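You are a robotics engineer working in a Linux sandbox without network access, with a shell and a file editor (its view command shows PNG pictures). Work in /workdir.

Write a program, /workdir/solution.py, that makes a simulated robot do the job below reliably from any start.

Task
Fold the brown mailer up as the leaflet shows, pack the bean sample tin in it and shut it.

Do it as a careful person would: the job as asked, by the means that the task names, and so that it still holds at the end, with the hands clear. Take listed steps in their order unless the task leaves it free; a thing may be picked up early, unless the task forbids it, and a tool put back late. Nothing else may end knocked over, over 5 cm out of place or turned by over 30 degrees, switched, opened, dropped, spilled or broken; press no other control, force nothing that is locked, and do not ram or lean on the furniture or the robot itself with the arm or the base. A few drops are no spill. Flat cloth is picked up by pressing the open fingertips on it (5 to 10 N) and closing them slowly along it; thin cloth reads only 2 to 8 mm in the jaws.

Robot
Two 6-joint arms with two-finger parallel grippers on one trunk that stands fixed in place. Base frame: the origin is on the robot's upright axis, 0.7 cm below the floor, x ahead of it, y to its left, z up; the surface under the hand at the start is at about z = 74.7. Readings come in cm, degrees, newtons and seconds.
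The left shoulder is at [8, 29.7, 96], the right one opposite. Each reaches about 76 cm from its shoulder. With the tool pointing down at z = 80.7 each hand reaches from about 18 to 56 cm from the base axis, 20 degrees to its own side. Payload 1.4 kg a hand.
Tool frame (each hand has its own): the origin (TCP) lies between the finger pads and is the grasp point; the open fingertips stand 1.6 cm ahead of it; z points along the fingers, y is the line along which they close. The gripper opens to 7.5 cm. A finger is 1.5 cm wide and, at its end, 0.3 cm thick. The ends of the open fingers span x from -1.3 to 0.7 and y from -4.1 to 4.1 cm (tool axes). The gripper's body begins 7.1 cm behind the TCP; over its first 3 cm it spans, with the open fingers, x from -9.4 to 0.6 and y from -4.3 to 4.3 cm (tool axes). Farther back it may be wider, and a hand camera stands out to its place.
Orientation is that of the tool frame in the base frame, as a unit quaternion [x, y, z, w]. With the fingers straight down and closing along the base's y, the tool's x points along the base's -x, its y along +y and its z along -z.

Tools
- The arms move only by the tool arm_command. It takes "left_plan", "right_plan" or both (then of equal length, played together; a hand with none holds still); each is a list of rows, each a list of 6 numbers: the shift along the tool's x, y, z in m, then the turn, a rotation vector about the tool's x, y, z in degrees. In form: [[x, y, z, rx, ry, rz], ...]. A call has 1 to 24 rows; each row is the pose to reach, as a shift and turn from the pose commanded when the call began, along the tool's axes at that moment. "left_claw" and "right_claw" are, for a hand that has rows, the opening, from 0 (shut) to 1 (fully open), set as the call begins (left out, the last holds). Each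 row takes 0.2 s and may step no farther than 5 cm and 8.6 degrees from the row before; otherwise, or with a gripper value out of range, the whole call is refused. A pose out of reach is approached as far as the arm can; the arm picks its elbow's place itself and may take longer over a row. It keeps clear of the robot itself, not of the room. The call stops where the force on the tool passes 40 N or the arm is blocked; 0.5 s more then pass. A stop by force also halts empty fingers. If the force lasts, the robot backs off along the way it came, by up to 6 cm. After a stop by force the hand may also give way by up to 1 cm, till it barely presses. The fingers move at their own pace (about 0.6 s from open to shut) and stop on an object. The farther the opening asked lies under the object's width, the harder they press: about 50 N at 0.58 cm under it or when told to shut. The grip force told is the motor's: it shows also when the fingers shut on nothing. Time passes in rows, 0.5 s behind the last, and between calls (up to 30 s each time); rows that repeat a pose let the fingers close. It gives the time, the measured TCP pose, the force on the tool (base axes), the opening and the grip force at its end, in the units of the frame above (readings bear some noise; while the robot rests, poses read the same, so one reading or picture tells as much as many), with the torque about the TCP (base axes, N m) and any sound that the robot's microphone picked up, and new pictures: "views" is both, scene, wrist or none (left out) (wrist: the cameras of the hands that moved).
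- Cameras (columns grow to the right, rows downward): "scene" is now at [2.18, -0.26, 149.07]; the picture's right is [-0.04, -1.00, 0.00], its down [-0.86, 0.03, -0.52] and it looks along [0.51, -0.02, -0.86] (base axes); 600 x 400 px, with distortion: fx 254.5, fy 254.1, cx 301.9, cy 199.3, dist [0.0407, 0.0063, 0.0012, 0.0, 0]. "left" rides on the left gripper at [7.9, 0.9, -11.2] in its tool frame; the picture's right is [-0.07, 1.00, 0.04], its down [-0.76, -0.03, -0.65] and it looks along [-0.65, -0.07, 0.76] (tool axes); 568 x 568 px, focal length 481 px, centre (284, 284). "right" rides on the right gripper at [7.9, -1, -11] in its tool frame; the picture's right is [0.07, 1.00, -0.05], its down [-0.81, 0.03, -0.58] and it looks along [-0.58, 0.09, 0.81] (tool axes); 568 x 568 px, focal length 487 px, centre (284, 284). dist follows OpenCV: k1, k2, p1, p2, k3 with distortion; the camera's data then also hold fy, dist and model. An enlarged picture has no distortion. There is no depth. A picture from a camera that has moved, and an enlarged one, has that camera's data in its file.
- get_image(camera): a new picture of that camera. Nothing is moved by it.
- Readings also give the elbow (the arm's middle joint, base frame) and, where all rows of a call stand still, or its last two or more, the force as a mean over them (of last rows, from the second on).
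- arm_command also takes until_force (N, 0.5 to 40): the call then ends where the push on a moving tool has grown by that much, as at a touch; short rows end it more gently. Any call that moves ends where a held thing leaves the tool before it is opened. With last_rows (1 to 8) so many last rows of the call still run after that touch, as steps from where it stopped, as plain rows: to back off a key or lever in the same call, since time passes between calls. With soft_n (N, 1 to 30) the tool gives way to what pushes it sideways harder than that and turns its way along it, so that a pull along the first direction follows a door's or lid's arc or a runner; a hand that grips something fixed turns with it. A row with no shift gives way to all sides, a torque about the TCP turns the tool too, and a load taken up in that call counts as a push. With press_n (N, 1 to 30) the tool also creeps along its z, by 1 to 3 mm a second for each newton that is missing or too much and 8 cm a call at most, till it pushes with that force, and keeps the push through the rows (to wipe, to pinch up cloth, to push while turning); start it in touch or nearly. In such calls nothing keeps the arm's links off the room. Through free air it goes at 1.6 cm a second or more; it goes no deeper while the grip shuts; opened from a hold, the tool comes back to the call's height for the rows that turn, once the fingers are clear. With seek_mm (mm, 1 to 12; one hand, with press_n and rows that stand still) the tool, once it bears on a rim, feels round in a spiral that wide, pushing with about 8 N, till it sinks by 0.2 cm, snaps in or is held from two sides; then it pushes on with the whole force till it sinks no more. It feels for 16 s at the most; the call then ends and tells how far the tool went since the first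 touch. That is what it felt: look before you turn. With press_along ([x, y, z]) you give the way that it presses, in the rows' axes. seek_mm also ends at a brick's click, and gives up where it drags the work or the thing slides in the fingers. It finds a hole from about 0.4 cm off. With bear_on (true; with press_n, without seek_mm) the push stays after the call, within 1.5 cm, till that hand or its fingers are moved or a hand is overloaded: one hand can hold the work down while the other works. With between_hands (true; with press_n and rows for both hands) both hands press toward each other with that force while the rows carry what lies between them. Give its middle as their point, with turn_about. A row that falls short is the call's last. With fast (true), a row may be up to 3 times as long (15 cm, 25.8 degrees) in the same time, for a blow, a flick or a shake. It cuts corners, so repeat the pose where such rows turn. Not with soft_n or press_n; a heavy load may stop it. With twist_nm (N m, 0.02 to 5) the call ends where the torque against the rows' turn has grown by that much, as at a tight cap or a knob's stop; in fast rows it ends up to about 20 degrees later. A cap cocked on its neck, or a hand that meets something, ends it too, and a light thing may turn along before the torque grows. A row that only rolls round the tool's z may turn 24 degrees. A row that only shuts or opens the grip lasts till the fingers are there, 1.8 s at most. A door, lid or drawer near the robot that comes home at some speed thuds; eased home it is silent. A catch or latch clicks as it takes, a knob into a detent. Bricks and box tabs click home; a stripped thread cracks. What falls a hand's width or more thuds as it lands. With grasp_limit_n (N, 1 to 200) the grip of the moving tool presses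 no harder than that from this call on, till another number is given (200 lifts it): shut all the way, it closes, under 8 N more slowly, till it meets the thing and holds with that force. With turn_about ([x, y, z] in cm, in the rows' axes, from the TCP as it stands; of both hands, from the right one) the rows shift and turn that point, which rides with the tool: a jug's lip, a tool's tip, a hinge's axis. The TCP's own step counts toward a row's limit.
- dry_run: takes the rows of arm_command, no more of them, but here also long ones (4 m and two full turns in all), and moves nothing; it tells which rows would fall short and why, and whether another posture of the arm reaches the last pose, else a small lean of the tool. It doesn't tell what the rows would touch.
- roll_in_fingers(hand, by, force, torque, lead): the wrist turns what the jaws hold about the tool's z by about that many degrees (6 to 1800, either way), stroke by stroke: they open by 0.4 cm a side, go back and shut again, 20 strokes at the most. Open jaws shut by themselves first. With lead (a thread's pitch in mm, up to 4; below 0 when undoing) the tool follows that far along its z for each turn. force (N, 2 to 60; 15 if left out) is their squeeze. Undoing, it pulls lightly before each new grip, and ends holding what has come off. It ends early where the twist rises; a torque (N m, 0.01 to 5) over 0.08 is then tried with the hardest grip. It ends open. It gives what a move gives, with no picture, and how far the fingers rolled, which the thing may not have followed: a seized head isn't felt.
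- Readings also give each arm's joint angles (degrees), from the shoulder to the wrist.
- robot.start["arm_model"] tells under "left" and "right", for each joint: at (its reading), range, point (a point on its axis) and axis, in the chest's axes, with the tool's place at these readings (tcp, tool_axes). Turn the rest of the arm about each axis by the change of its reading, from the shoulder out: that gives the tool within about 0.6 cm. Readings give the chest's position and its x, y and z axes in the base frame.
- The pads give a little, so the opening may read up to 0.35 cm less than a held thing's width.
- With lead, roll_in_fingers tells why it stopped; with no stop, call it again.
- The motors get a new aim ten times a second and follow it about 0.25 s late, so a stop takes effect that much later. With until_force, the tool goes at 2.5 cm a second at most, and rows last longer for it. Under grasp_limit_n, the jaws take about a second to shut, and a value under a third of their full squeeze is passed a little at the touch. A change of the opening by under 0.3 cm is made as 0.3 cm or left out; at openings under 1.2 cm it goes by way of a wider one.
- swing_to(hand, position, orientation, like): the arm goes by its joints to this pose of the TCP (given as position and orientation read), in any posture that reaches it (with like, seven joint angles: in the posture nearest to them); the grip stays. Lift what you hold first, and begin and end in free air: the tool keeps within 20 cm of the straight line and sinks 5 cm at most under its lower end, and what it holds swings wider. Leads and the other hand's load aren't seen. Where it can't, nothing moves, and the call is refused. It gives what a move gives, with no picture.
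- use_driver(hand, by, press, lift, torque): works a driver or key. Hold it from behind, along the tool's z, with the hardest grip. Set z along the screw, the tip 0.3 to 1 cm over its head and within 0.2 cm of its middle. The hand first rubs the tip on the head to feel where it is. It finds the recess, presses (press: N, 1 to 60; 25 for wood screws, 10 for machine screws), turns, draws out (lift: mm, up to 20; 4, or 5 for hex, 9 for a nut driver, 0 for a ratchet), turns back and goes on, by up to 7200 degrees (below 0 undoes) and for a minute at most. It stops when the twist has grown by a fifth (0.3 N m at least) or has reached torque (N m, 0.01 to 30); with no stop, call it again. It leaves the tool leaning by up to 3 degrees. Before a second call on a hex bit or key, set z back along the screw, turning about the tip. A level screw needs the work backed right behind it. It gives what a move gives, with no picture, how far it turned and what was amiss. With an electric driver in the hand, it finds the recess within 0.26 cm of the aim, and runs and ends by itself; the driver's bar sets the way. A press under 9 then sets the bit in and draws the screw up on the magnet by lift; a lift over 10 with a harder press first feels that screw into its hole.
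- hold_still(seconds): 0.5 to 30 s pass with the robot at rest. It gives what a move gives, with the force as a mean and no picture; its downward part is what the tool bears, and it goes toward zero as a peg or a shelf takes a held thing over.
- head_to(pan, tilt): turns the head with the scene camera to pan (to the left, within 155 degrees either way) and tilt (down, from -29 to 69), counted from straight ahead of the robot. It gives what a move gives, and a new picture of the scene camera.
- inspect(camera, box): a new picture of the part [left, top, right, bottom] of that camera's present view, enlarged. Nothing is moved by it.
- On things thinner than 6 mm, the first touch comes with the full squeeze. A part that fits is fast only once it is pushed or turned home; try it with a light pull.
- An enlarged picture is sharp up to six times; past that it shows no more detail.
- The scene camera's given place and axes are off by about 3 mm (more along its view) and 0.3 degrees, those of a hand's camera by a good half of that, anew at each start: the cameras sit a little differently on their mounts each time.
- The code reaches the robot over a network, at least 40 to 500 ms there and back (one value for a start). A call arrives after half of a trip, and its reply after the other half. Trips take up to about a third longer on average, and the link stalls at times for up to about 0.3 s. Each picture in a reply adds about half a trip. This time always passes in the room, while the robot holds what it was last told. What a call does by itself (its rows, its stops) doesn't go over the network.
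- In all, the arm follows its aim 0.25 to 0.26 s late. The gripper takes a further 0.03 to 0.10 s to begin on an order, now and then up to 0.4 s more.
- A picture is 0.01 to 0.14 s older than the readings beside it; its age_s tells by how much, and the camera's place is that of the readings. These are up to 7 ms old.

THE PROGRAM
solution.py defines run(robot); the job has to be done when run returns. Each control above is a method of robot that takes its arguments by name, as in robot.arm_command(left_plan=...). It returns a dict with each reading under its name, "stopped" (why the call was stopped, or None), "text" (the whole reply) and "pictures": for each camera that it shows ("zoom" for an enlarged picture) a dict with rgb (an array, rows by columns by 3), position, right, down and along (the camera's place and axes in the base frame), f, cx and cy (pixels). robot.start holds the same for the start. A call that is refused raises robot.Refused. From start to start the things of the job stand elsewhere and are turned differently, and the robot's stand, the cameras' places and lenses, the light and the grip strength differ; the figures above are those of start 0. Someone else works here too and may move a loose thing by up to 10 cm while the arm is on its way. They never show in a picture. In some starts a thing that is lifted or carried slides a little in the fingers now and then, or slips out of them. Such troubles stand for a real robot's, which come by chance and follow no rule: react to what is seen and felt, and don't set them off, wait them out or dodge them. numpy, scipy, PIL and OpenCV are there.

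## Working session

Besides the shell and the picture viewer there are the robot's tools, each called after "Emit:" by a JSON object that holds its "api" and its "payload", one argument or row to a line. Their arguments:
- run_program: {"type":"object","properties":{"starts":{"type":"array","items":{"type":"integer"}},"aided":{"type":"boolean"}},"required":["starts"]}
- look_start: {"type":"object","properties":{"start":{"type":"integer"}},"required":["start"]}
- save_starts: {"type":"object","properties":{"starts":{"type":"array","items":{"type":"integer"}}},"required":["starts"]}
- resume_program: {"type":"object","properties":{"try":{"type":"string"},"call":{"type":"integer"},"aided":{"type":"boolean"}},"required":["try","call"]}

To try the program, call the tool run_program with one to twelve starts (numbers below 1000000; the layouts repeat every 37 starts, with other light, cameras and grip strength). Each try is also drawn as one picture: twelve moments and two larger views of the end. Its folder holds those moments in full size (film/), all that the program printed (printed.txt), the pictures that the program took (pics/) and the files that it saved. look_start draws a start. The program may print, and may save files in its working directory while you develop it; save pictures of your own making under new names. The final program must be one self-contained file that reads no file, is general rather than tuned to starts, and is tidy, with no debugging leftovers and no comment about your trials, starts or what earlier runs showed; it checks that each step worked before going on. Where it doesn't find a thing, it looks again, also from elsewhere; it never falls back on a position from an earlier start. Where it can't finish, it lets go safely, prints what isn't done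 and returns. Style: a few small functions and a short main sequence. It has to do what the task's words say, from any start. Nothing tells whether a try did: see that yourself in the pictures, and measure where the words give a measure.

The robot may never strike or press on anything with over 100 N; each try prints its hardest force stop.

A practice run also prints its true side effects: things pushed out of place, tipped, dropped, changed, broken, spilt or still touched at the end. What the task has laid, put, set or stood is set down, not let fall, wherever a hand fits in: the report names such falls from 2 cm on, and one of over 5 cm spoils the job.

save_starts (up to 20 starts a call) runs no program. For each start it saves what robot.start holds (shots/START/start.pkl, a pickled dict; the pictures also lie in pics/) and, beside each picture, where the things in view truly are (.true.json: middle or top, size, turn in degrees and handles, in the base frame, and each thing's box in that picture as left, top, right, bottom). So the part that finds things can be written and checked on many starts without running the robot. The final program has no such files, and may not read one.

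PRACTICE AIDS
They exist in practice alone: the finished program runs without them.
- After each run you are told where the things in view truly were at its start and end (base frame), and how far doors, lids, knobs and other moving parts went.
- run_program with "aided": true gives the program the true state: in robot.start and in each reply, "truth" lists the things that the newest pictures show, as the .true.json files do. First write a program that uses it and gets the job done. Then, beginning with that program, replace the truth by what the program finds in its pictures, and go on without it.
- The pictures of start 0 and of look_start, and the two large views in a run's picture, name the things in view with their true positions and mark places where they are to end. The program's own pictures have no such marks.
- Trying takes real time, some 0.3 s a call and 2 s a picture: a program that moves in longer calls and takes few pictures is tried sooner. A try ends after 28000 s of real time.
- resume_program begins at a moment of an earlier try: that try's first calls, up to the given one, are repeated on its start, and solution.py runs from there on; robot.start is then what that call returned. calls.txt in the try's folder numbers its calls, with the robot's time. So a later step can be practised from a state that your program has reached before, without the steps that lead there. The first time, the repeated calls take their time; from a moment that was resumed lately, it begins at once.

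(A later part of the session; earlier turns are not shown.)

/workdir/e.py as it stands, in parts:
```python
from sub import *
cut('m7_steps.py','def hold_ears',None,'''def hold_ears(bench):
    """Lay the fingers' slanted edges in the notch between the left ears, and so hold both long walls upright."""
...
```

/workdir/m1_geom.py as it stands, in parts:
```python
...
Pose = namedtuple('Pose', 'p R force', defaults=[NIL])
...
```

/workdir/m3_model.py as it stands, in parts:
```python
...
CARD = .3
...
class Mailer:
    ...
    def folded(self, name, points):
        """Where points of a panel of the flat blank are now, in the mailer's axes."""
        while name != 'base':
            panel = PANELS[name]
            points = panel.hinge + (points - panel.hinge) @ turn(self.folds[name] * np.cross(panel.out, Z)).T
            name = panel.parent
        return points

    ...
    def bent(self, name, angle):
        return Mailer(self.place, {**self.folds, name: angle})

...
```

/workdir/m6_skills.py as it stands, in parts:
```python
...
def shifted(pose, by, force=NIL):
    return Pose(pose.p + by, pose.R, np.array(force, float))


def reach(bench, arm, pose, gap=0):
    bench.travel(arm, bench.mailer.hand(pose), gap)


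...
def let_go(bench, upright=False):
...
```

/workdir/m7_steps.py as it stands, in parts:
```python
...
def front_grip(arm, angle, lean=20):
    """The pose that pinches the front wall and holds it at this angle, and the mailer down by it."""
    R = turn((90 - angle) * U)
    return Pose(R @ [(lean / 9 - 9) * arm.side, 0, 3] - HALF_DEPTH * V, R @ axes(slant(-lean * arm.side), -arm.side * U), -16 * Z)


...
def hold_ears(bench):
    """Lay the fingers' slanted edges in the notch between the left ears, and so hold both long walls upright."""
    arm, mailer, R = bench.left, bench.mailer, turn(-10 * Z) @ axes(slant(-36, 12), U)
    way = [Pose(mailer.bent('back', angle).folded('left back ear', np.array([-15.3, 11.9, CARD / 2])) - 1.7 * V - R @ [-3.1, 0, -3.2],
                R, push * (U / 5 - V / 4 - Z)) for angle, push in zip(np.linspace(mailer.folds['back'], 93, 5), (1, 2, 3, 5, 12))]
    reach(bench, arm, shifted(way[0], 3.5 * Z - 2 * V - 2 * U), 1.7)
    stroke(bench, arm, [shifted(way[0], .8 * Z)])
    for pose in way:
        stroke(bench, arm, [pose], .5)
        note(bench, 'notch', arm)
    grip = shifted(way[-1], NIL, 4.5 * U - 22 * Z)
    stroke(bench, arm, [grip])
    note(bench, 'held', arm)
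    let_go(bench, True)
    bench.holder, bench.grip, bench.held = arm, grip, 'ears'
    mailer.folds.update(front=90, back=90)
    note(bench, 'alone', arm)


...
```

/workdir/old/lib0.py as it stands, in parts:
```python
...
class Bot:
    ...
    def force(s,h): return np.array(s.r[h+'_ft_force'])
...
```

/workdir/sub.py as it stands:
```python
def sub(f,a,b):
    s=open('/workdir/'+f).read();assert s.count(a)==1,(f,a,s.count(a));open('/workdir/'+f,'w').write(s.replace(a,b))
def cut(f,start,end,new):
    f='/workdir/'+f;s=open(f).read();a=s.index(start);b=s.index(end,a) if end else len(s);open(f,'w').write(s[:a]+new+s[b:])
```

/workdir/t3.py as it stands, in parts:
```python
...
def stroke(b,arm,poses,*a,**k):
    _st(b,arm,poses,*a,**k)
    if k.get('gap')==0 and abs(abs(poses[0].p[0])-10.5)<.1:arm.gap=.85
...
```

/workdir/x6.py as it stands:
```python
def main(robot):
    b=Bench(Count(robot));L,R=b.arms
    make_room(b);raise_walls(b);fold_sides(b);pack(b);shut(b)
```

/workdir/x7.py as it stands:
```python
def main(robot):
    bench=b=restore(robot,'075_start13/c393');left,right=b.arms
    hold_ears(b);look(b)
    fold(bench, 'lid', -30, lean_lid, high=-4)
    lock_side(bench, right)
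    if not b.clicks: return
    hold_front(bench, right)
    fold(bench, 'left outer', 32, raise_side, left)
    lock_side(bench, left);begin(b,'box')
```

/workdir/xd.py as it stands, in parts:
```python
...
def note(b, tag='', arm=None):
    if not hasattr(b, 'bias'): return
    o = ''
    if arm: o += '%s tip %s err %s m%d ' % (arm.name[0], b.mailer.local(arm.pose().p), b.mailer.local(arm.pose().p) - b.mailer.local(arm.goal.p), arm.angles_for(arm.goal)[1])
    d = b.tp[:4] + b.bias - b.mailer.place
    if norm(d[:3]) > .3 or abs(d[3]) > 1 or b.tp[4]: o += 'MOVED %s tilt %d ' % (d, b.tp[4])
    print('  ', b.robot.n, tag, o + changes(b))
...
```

Emit:
{"api": "resume_program", "payload": {
  "try": "075_start13",
  "call": 393,
  "aided": true
}}

```text
start 13: the program ran to its end; ended at 1131 s after 55 calls; force stops 0; side effects: roast box left front ear is still touched; roast box left back ear is still touched; picture: runs/079_start13/film.png
truly, at the start (base frame, cm): brown mailer middle [37.8, 7.5, 74.4], turned -59.0 degrees; bean sample tin middle [61.8, -21.2, 75.9], turned -91.0 degrees; brown mailer inside top [38.2, 7.7, 74.5], turned -59.0 degrees; brown mailer left outer wall middle [30.6, 19.5, 74.4], turned to 0.0 degrees (shut 90.0, open 0.0); brown mailer left front ear middle [22.6, 14.1, 74.4], turned to -0.0 degrees (shut 90.0, open 0.0); brown mailer left wall top middle [28.8, 22.5, 74.4], turned to 0.0 degrees (shut 90.0, open 0.0); brown mailer front wall middle [29.4, 2.5, 74.4], turned to 0.0 degrees (shut 90.0, open 0.0); brown mailer left inner wall middle [27.0, 25.4, 74.4], turned to 0.0 degrees (shut 90.0, open 0.0); brown mailer left back ear middle [39.1, 24.0, 74.4], turned to 0.0 degrees (shut 90.0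, open 0.0); brown mailer back wall middle [46.2, 12.6, 74.4], turned to -0.0 degrees (shut 90.0, open 0.0); brown mailer right outer wall middle [45.1, -4.5, 74.4], turned to 0.0 degrees (shut 90.0, open 0.0); brown mailer left lid wing middle [48.4, 28.0, 74.4], turned to 0.0 degrees (shut 90.0, open 0.0); brown mailer right front ear middle [36.5, -9.0, 74.4], turned to -0.0 degrees (shut 90.0, open 0.0); brown mailer lid middle [54.5, 17.5, 74.4], turned to -0.0 degrees (shut 90.0, open 0.0); brown mailer right back ear middle [53.1, 1.0, 74.4], turned to 0.0 degrees (shut 90.0, open 0.0); brown mailer right wall top middle [46.9, -7.5, 74.4], turned to 0.0 degrees (shut 90.0, open 0.0)
truly, at the end (base frame, cm): brown mailer middle [41.7, 0.7, 74.4], turned -88.0 degrees; bean sample tin middle [49.9, -32.1, 75.9], turned -92.0 degrees; brown mailer inside top [42.1, 0.7, 74.5], turned -88.0 degrees; brown mailer left front ear middle [37.6, 10.6, 77.3], turned to 99.1 degrees (shut 90.0, open 0.0); brown mailer left back ear middle [45.4, 11.2, 77.9], turned to 93.3 degrees (shut 90.0, open 0.0); brown mailer front wall middle [35.1, 0.4, 77.5], turned to 91.8 degrees (shut 90.0, open 0.0); brown mailer left outer wall middle [41.1, 14.7, 74.4], turned to 0.3 degrees (shut 90.0, open 0.0); brown mailer back wall middle [48.8, 1.0, 77.5], turned to 80.3 degrees (shut 90.0, open 0.0); brown mailer left wall top middle [40.9, 18.2, 74.4], turned to 1.1 degrees (shut 90.0, open 0.0); brown mailer left lid wing middle [50.8, 13.2, 86.9], turned to 0.2 degrees (shut 90.0, open 0.0); brown mailer lid middle [51.3, 1.1, 86.8], turned to -7.7 degrees (shut 90.0, open 0.0); brown mailer left inner wall middle [40.8, 21.6, 74.6], turned to 1.0 degrees (shut 90.0, open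 0.0); brown mailer right back ear middle [46.3, -9.6, 77.9], turned to 89.0 degrees (shut 90.0, open 0.0); brown mailer right inner wall middle [42.2, -11.3, 81.6], turned to 61.7 degrees (shut 90.0, open 0.0); brown mailer right outer wall middle [42.2, -12.1, 76.9], turned to 51.7 degrees (shut 90.0, open 0.0); brown mailer tuck flap middle [54.1, 1.2, 95.6], turned to -0.0 degrees (shut 90.0, open 0.0)
truly, parts that move: brown mailer left outer wall turns from 90 (shut) to 0 (open) degrees: 0 at the start, 0 to 3.2 on the way, 0.3 at the end; brown mailer left front ear turns from 90 (shut) to 0 (open) degrees: -0 at the start, -0 to 167.1 on the way, 99.1 at the end; brown mailer left wall top turns from 90 (shut) to 0 (open) degrees: 0 at the start, 0 to 1.4 on the way, 1.1 at the end; brown mailer front wall turns from 90 (shut) to 0 (open) degrees: 0 at the start, 0 to 92 on the way, 91.8 at the end; brown mailer left inner wall turns from 90 (shut) to 0 (open) degrees: 0 at the start, 0 to 1.1 on the way, 1 at the end; brown mailer left back ear turns from 90 (shut) to 0 (open) degrees: 0 at the start, -1.3 to 170.2 on the way, 93.3 at the end; brown mailer back wall turns from 90 (shut) to 0 (open) degrees: -0 at the start, -0 to 84.8 on the way, 80.3 at the end; brown mailer right outer wall turns from 90 (shut) to 0 (open) degrees: 0 at the start, 0 to 90.6 on the way, 51.7 at the end
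END 704s
```

```bash
cd /workdir; r=$(ls runs | tail -1); echo $r; W=150 ./ft ${r%%_*} 13
```

```text
079_start13
from 075_start13/c393 .11828427124747566
 398 notch l tip [-5.8 3.2 6.5] err [.1 -.5 .1] m21 
 399 notch l tip [-5.8 1.8 6] err [.1 -.7 -.2] m20 back=68 
 400 notch l tip [-6.1 -.1 4.8] err [-.3 -1.5 -1] m20 back=85 
 401 notch l tip [-6.1 0 4.8] err [-.3 -.3 -.4] m19 back=82 
 402 notch l tip [-5.4 -.4 4.6] err [.4 .3 .2] m19 back=79 LfrontE=97 
 403 held l tip [-5.4 -.4 4.4] err [.4 .2 .1] m19 
 406 alone l tip [-5.3 -.4 4.3] err [.6 .3 -0] m19 front=91 
 LOOK 0 moved [.1 0 .5] LfrontE=100 
## 409 lid 584s
 plan lid [.1 .1 0 .1] [(30, 60, -120), (30, 60, -120), (30, 60, -120), (30, 60, -120)]
 417 top r tip [1.2 13.5 16.1] err [.2 -.1 -.2] m64 lid=-20 
 LOOK 1 moved [0 0 -.2] lid=-8 
## 421 roll 627s
 431 up r tip [12.1 -1.7 7.6] err [-.1 .3 .2] m37 Router=90 Rtop=4 
 432 over r tip [11.5 -2.4 7.2] err [-.2 -.4 -.2] m36 Rtop=13 Rinner=9 
 433 over r tip [10.8 -2.3 7] err [-.3 -.3 -.2] m37 Rtop=27 
 434 over r tip [10.1 -2.4 6.3] err [-.3 -.4 -.4] m38 Rtop=54 RbackE=93 
 435 over r tip [10 -2.3 5.6] err [0 -.3 -.2] m40 Rtop=68 Rinner=21 
 436 over r tip [10.2 -2.3 5.6] err [.1 -.3 .5] m43 Rinner=25 
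 437 down 3.61 r tip [9.2 -1.7 1.9] err [-.6 -.4 -.1] m56 Rtop=60 Rinner=90 RfrontE=98 
 438 shut .84 r tip [10.6 -1.7 1.8] err [.1 -.4 -.2] m55 back=83 Rtop=64 Rinner=116 RbackE=90 RfrontE=90 
 440 off r tip [10.3 -4.5 8.1] err [-.1 0 -.1] m54 Rtop=60 Rinner=101 
 443 seat r tip [10.5 -.4 6.4] err [.1 -.4 -.2] m47 Router=88 Rinner=77 
 LOOK 2 moved [0 0 0] back=80 Rtop=46 Rinner=72 
```

```bash
cd /workdir && python3 - <<'EOF'
from sub import *
cut('m7_steps.py',"    way = [Pose(mailer.bent('back', angle).folded('left back ear'","    let_go(bench, True)","""    def bearing(back, spot, force):
        return Pose(mailer.bent('back', back).folded('left back ear', np.array([*spot, CARD / 2])) - 1.5 * V - R @ [-3.1, 0, -3.2],
                    R, force - force[2] / 6 * U)
    way = [bearing(back, (-13.7, 12.5), -push * Z) for back, push in zip(np.linspace(mailer.folds['back'], 92, 4), (3, 5, 7, 9))]
    grip = bearing(92, (-15.45, 11.8), -22 * Z)
    reach(bench, arm, shifted(way[0], 3.5 * Z - 3 * V - 2 * U), 1.2)
    bench.grip = front_grip(bench.holder, 93)
    stroke(bench, arm, [shifted(way[0], 1.2 * Z)])
    for pose in way + [shifted(grip, -.5 * V, 1.5 * U - 4.5 * V - 9 * Z), grip]:
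        stroke(bench, arm, [pose], .5)
        note(bench, 'notch', arm)
""")
EOF
./mk x7.py
```

```text
(no output)
```

Emit:
{"api": "resume_program", "payload": {
  "try": "075_start13",
  "call": 393,
  "aided": true
}}

```text
start 13: the program ran to its end; ended at 1133 s after 55 calls; force stops 0; side effects: roast box left front ear is still touched; roast box left back ear is still touched; picture: runs/080_start13/film.png
truly, at the start (base frame, cm): brown mailer middle [37.8, 7.5, 74.4], turned -59.0 degrees; bean sample tin middle [61.8, -21.2, 75.9], turned -91.0 degrees; brown mailer inside top [38.2, 7.7, 74.5], turned -59.0 degrees; brown mailer left outer wall middle [30.6, 19.5, 74.4], turned to 0.0 degrees (shut 90.0, open 0.0); brown mailer left front ear middle [22.6, 14.1, 74.4], turned to -0.0 degrees (shut 90.0, open 0.0); brown mailer left wall top middle [28.8, 22.5, 74.4], turned to 0.0 degrees (shut 90.0, open 0.0); brown mailer front wall middle [29.4, 2.5, 74.4], turned to 0.0 degrees (shut 90.0, open 0.0); brown mailer left inner wall middle [27.0, 25.4, 74.4], turned to 0.0 degrees (shut 90.0, open 0.0); brown mailer left back ear middle [39.1, 24.0, 74.4], turned to 0.0 degrees (shut 90.0, open 0.0); brown mailer back wall middle [46.2, 12.6, 74.4], turned to -0.0 degrees (shut 90.0, open 0.0); brown mailer right outer wall middle [45.1, -4.5, 74.4], turned to 0.0 degrees (shut 90.0, open 0.0); brown mailer left lid wing middle [48.4, 28.0, 74.4], turned to 0.0 degrees (shut 90.0, open 0.0); brown mailer right front ear middle [36.5, -9.0, 74.4], turned to -0.0 degrees (shut 90.0, open 0.0); brown mailer lid middle [54.5, 17.5, 74.4], turned to -0.0 degrees (shut 90.0, open 0.0); brown mailer right back ear middle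 [53.1, 1.0, 74.4], turned to 0.0 degrees (shut 90.0, open 0.0); brown mailer right wall top middle [46.9, -7.5, 74.4], turned to 0.0 degrees (shut 90.0, open 0.0)
truly, at the end (base frame, cm): brown mailer middle [41.6, 0.8, 74.4], turned -87.0 degrees; bean sample tin middle [49.9, -32.1, 75.9], turned -92.0 degrees; brown mailer inside top [42.0, 0.8, 74.5], turned -87.0 degrees; brown mailer left front ear middle [37.5, 10.9, 77.3], turned to 92.7 degrees (shut 90.0, open 0.0); brown mailer left back ear middle [44.8, 11.3, 77.5], turned to 92.2 degrees (shut 90.0, open 0.0); brown mailer left outer wall middle [40.8, 14.8, 74.4], turned to 0.6 degrees (shut 90.0, open 0.0); brown mailer front wall middle [35.0, 0.4, 77.5], turned to 91.9 degrees (shut 90.0, open 0.0); brown mailer back wall middle [48.3, 1.1, 77.5], turned to 87.6 degrees (shut 90.0, open 0.0); brown mailer left wall top middle [40.6, 18.2, 74.5], turned to 1.1 degrees (shut 90.0, open 0.0); brown mailer left lid wing middle [48.9, 13.2, 87.2], turned to 0.2 degrees (shut 90.0, open 0.0); brown mailer lid middle [49.6, 1.2, 87.1], turned to -7.3 degrees (shut 90.0, open 0.0); brown mailer left inner wall middle [40.5, 21.7, 74.6], turned to 1.0 degrees (shut 90.0, open 0.0); brown mailer right front ear middle [38.5, -9.9, 77.3], turned to 89.6 degrees (shut 90.0, open 0.0); brown mailer right back ear middle [45.9, -9.5, 77.5], turned to 89.6 degrees (shut 90.0, open 0.0); brown mailer right inner wall middle [42.2, -11.9, 81.4], turned to 59.0 degrees (shut 90.0, open 0.0); brown mailer right outer wall middle [42.2, -12.2, 76.7], turned to 46.2 degrees (shut 90.0, open 0.0)
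truly, parts that move: brown mailer left outer wall turns from 90 (shut) to 0 (open) degrees: 0 at the start, 0 to 0.6 on the way, 0.6 at the end; brown mailer left front ear turns from 90 (shut) to 0 (open) degrees: -0 at the start, -0 to 92.7 on the way, 92.7 at the end; brown mailer left wall top turns from 90 (shut) to 0 (open) degrees: 0 at the start, 0 to 1.1 on the way, 1.1 at the end; brown mailer front wall turns from 90 (shut) to 0 (open) degrees: 0 at the start, 0 to 92 on the way, 91.9 at the end; brown mailer left inner wall turns from 90 (shut) to 0 (open) degrees: 0 at the start, 0 to 1.1 on the way, 1 at the end; brown mailer left back ear turns from 90 (shut) to 0 (open) degrees: 0 at the start, 0 to 104.1 on the way, 92.2 at the end; brown mailer back wall turns from 90 (shut) to 0 (open) degrees: -0 at the start, -0 to 92 on the way, 87.6 at the end; brown mailer right outer wall turns from 90 (shut) to 0 (open) degrees: 0 at the start, 0 to 90.4 on the way, 46.2 at the end
END 159s
```

```bash
cd /workdir; r=$(ls runs | tail -1); echo $r; W=150 ./ft ${r%%_*} 13
```

```text
080_start13
from 075_start13/c393 .11828427124747566
 398 notch l tip [-5.1 5.1 7] err [.8 -.5 1] m22 front=92 back=58 LbackE=104 
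 399 notch l tip [-5.4 2.7 5.7] err [.5 -1.4 -.2] m21 back=80 LbackE=100 
 400 notch l tip [-5.7 1.4 4.9] err [.2 -1.2 -.8] m21 back=92 LbackE=95 
 401 notch l tip [-5.7 1.4 4.8] err [.2 .2 -.3] m20 
 402 notch l tip [-6 -.4 4.2] err [-.1 .6 -.1] m18 back=88 
 403 notch l tip [-5.9 -.6 3.7] err [-.1 0 -.6] m19 
 406 alone l tip [-6 -.7 3.6] err [-.1 -.2 -.7] m19 
 LOOK 0 moved [0 .1 .8] 
## 409 lid 57s
 plan lid [.2 .1 0 0] [(30, 60, -120), (30, 60, -120), (30, 60, -120), (30, 60, -120)]
 417 top r tip [1 11.1 17.1] err [0 -.1 -.1] m59 lid=-20 
 LOOK 1 moved [0 0 0] lid=-8 LbackE=92 
## 421 roll 95s
 431 up r tip [12.2 -1.8 7.5] err [-.1 .2 .1] m37 Router=90 Rtop=4 
 432 over r tip [11.5 -2.4 7.2] err [-.2 -.4 -.1] m37 Rtop=13 Rinner=9 
 433 over r tip [10.8 -2.4 7] err [-.3 -.4 -.2] m37 Rtop=27 
 434 over r tip [10.2 -2.4 6.3] err [-.2 -.4 -.4] m38 Rtop=54 
 435 over r tip [10 -2.3 5.6] err [0 -.3 -.2] m40 Rtop=69 Rinner=18 
 436 over r tip [10.2 -2.4 5.6] err [.1 -.4 .4] m43 Rtop=72 Rinner=23 
 437 down 3.61 r tip [9.2 -2 1.7] err [-.6 -.7 -.3] m56 Rinner=82 
 438 shut .84 r tip [10.7 -1.9 1.6] err [.2 -.6 -.4] m55 Rtop=68 Rinner=112 
 440 off r tip [10.4 -4.2 8.2] err [0 .5 .1] m53 Router=60 Rtop=41 Rinner=62 
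 443 seat r tip [10.5 -.2 6.3] err [.1 -.2 -.2] m47 Router=43 Rtop=46 Rinner=77 
 LOOK 2 moved [0 .1 0] Router=46 Rtop=39 Rinner=59 
```

```bash
cd /workdir && ls && wc -l m[1-9]_*.py xd.py x6.py x7.py
```

```text
dev.py
dl.py
e.py
fake.py
ft
lay.pkl
lay2.pkl
lg.py
lib1.py
m1_geom.py
m2_motion.py
m3_model.py
m4_vision.py
m4_wision.py
m5_bench.py
m6_skills.py
m6_tidy.py
m7_steps.py
m8_shut.py
m9_main.py
mk
mo.py
model0.py
mont.py
old
pics
rec.pkl
runs
sh.py
shots
solution.py
start0
sub.py
t1.py
t2.py
t3.py
t4.py
tv.py
x1.py
x2.py
x3.py
x4.py
x5.py
x6.py
x7.py
x8.py
xd.py
  147 m1_geom.py
  152 m2_motion.py
  129 m3_model.py
  214 m4_vision.py
   89 m4_wision.py
  138 m5_bench.py
  226 m6_skills.py
  115 m6_tidy.py
  217 m7_steps.py
   95 m8_shut.py
  144 m9_main.py
  111 xd.py
    3 x6.py
    9 x7.py
 1789 total
```

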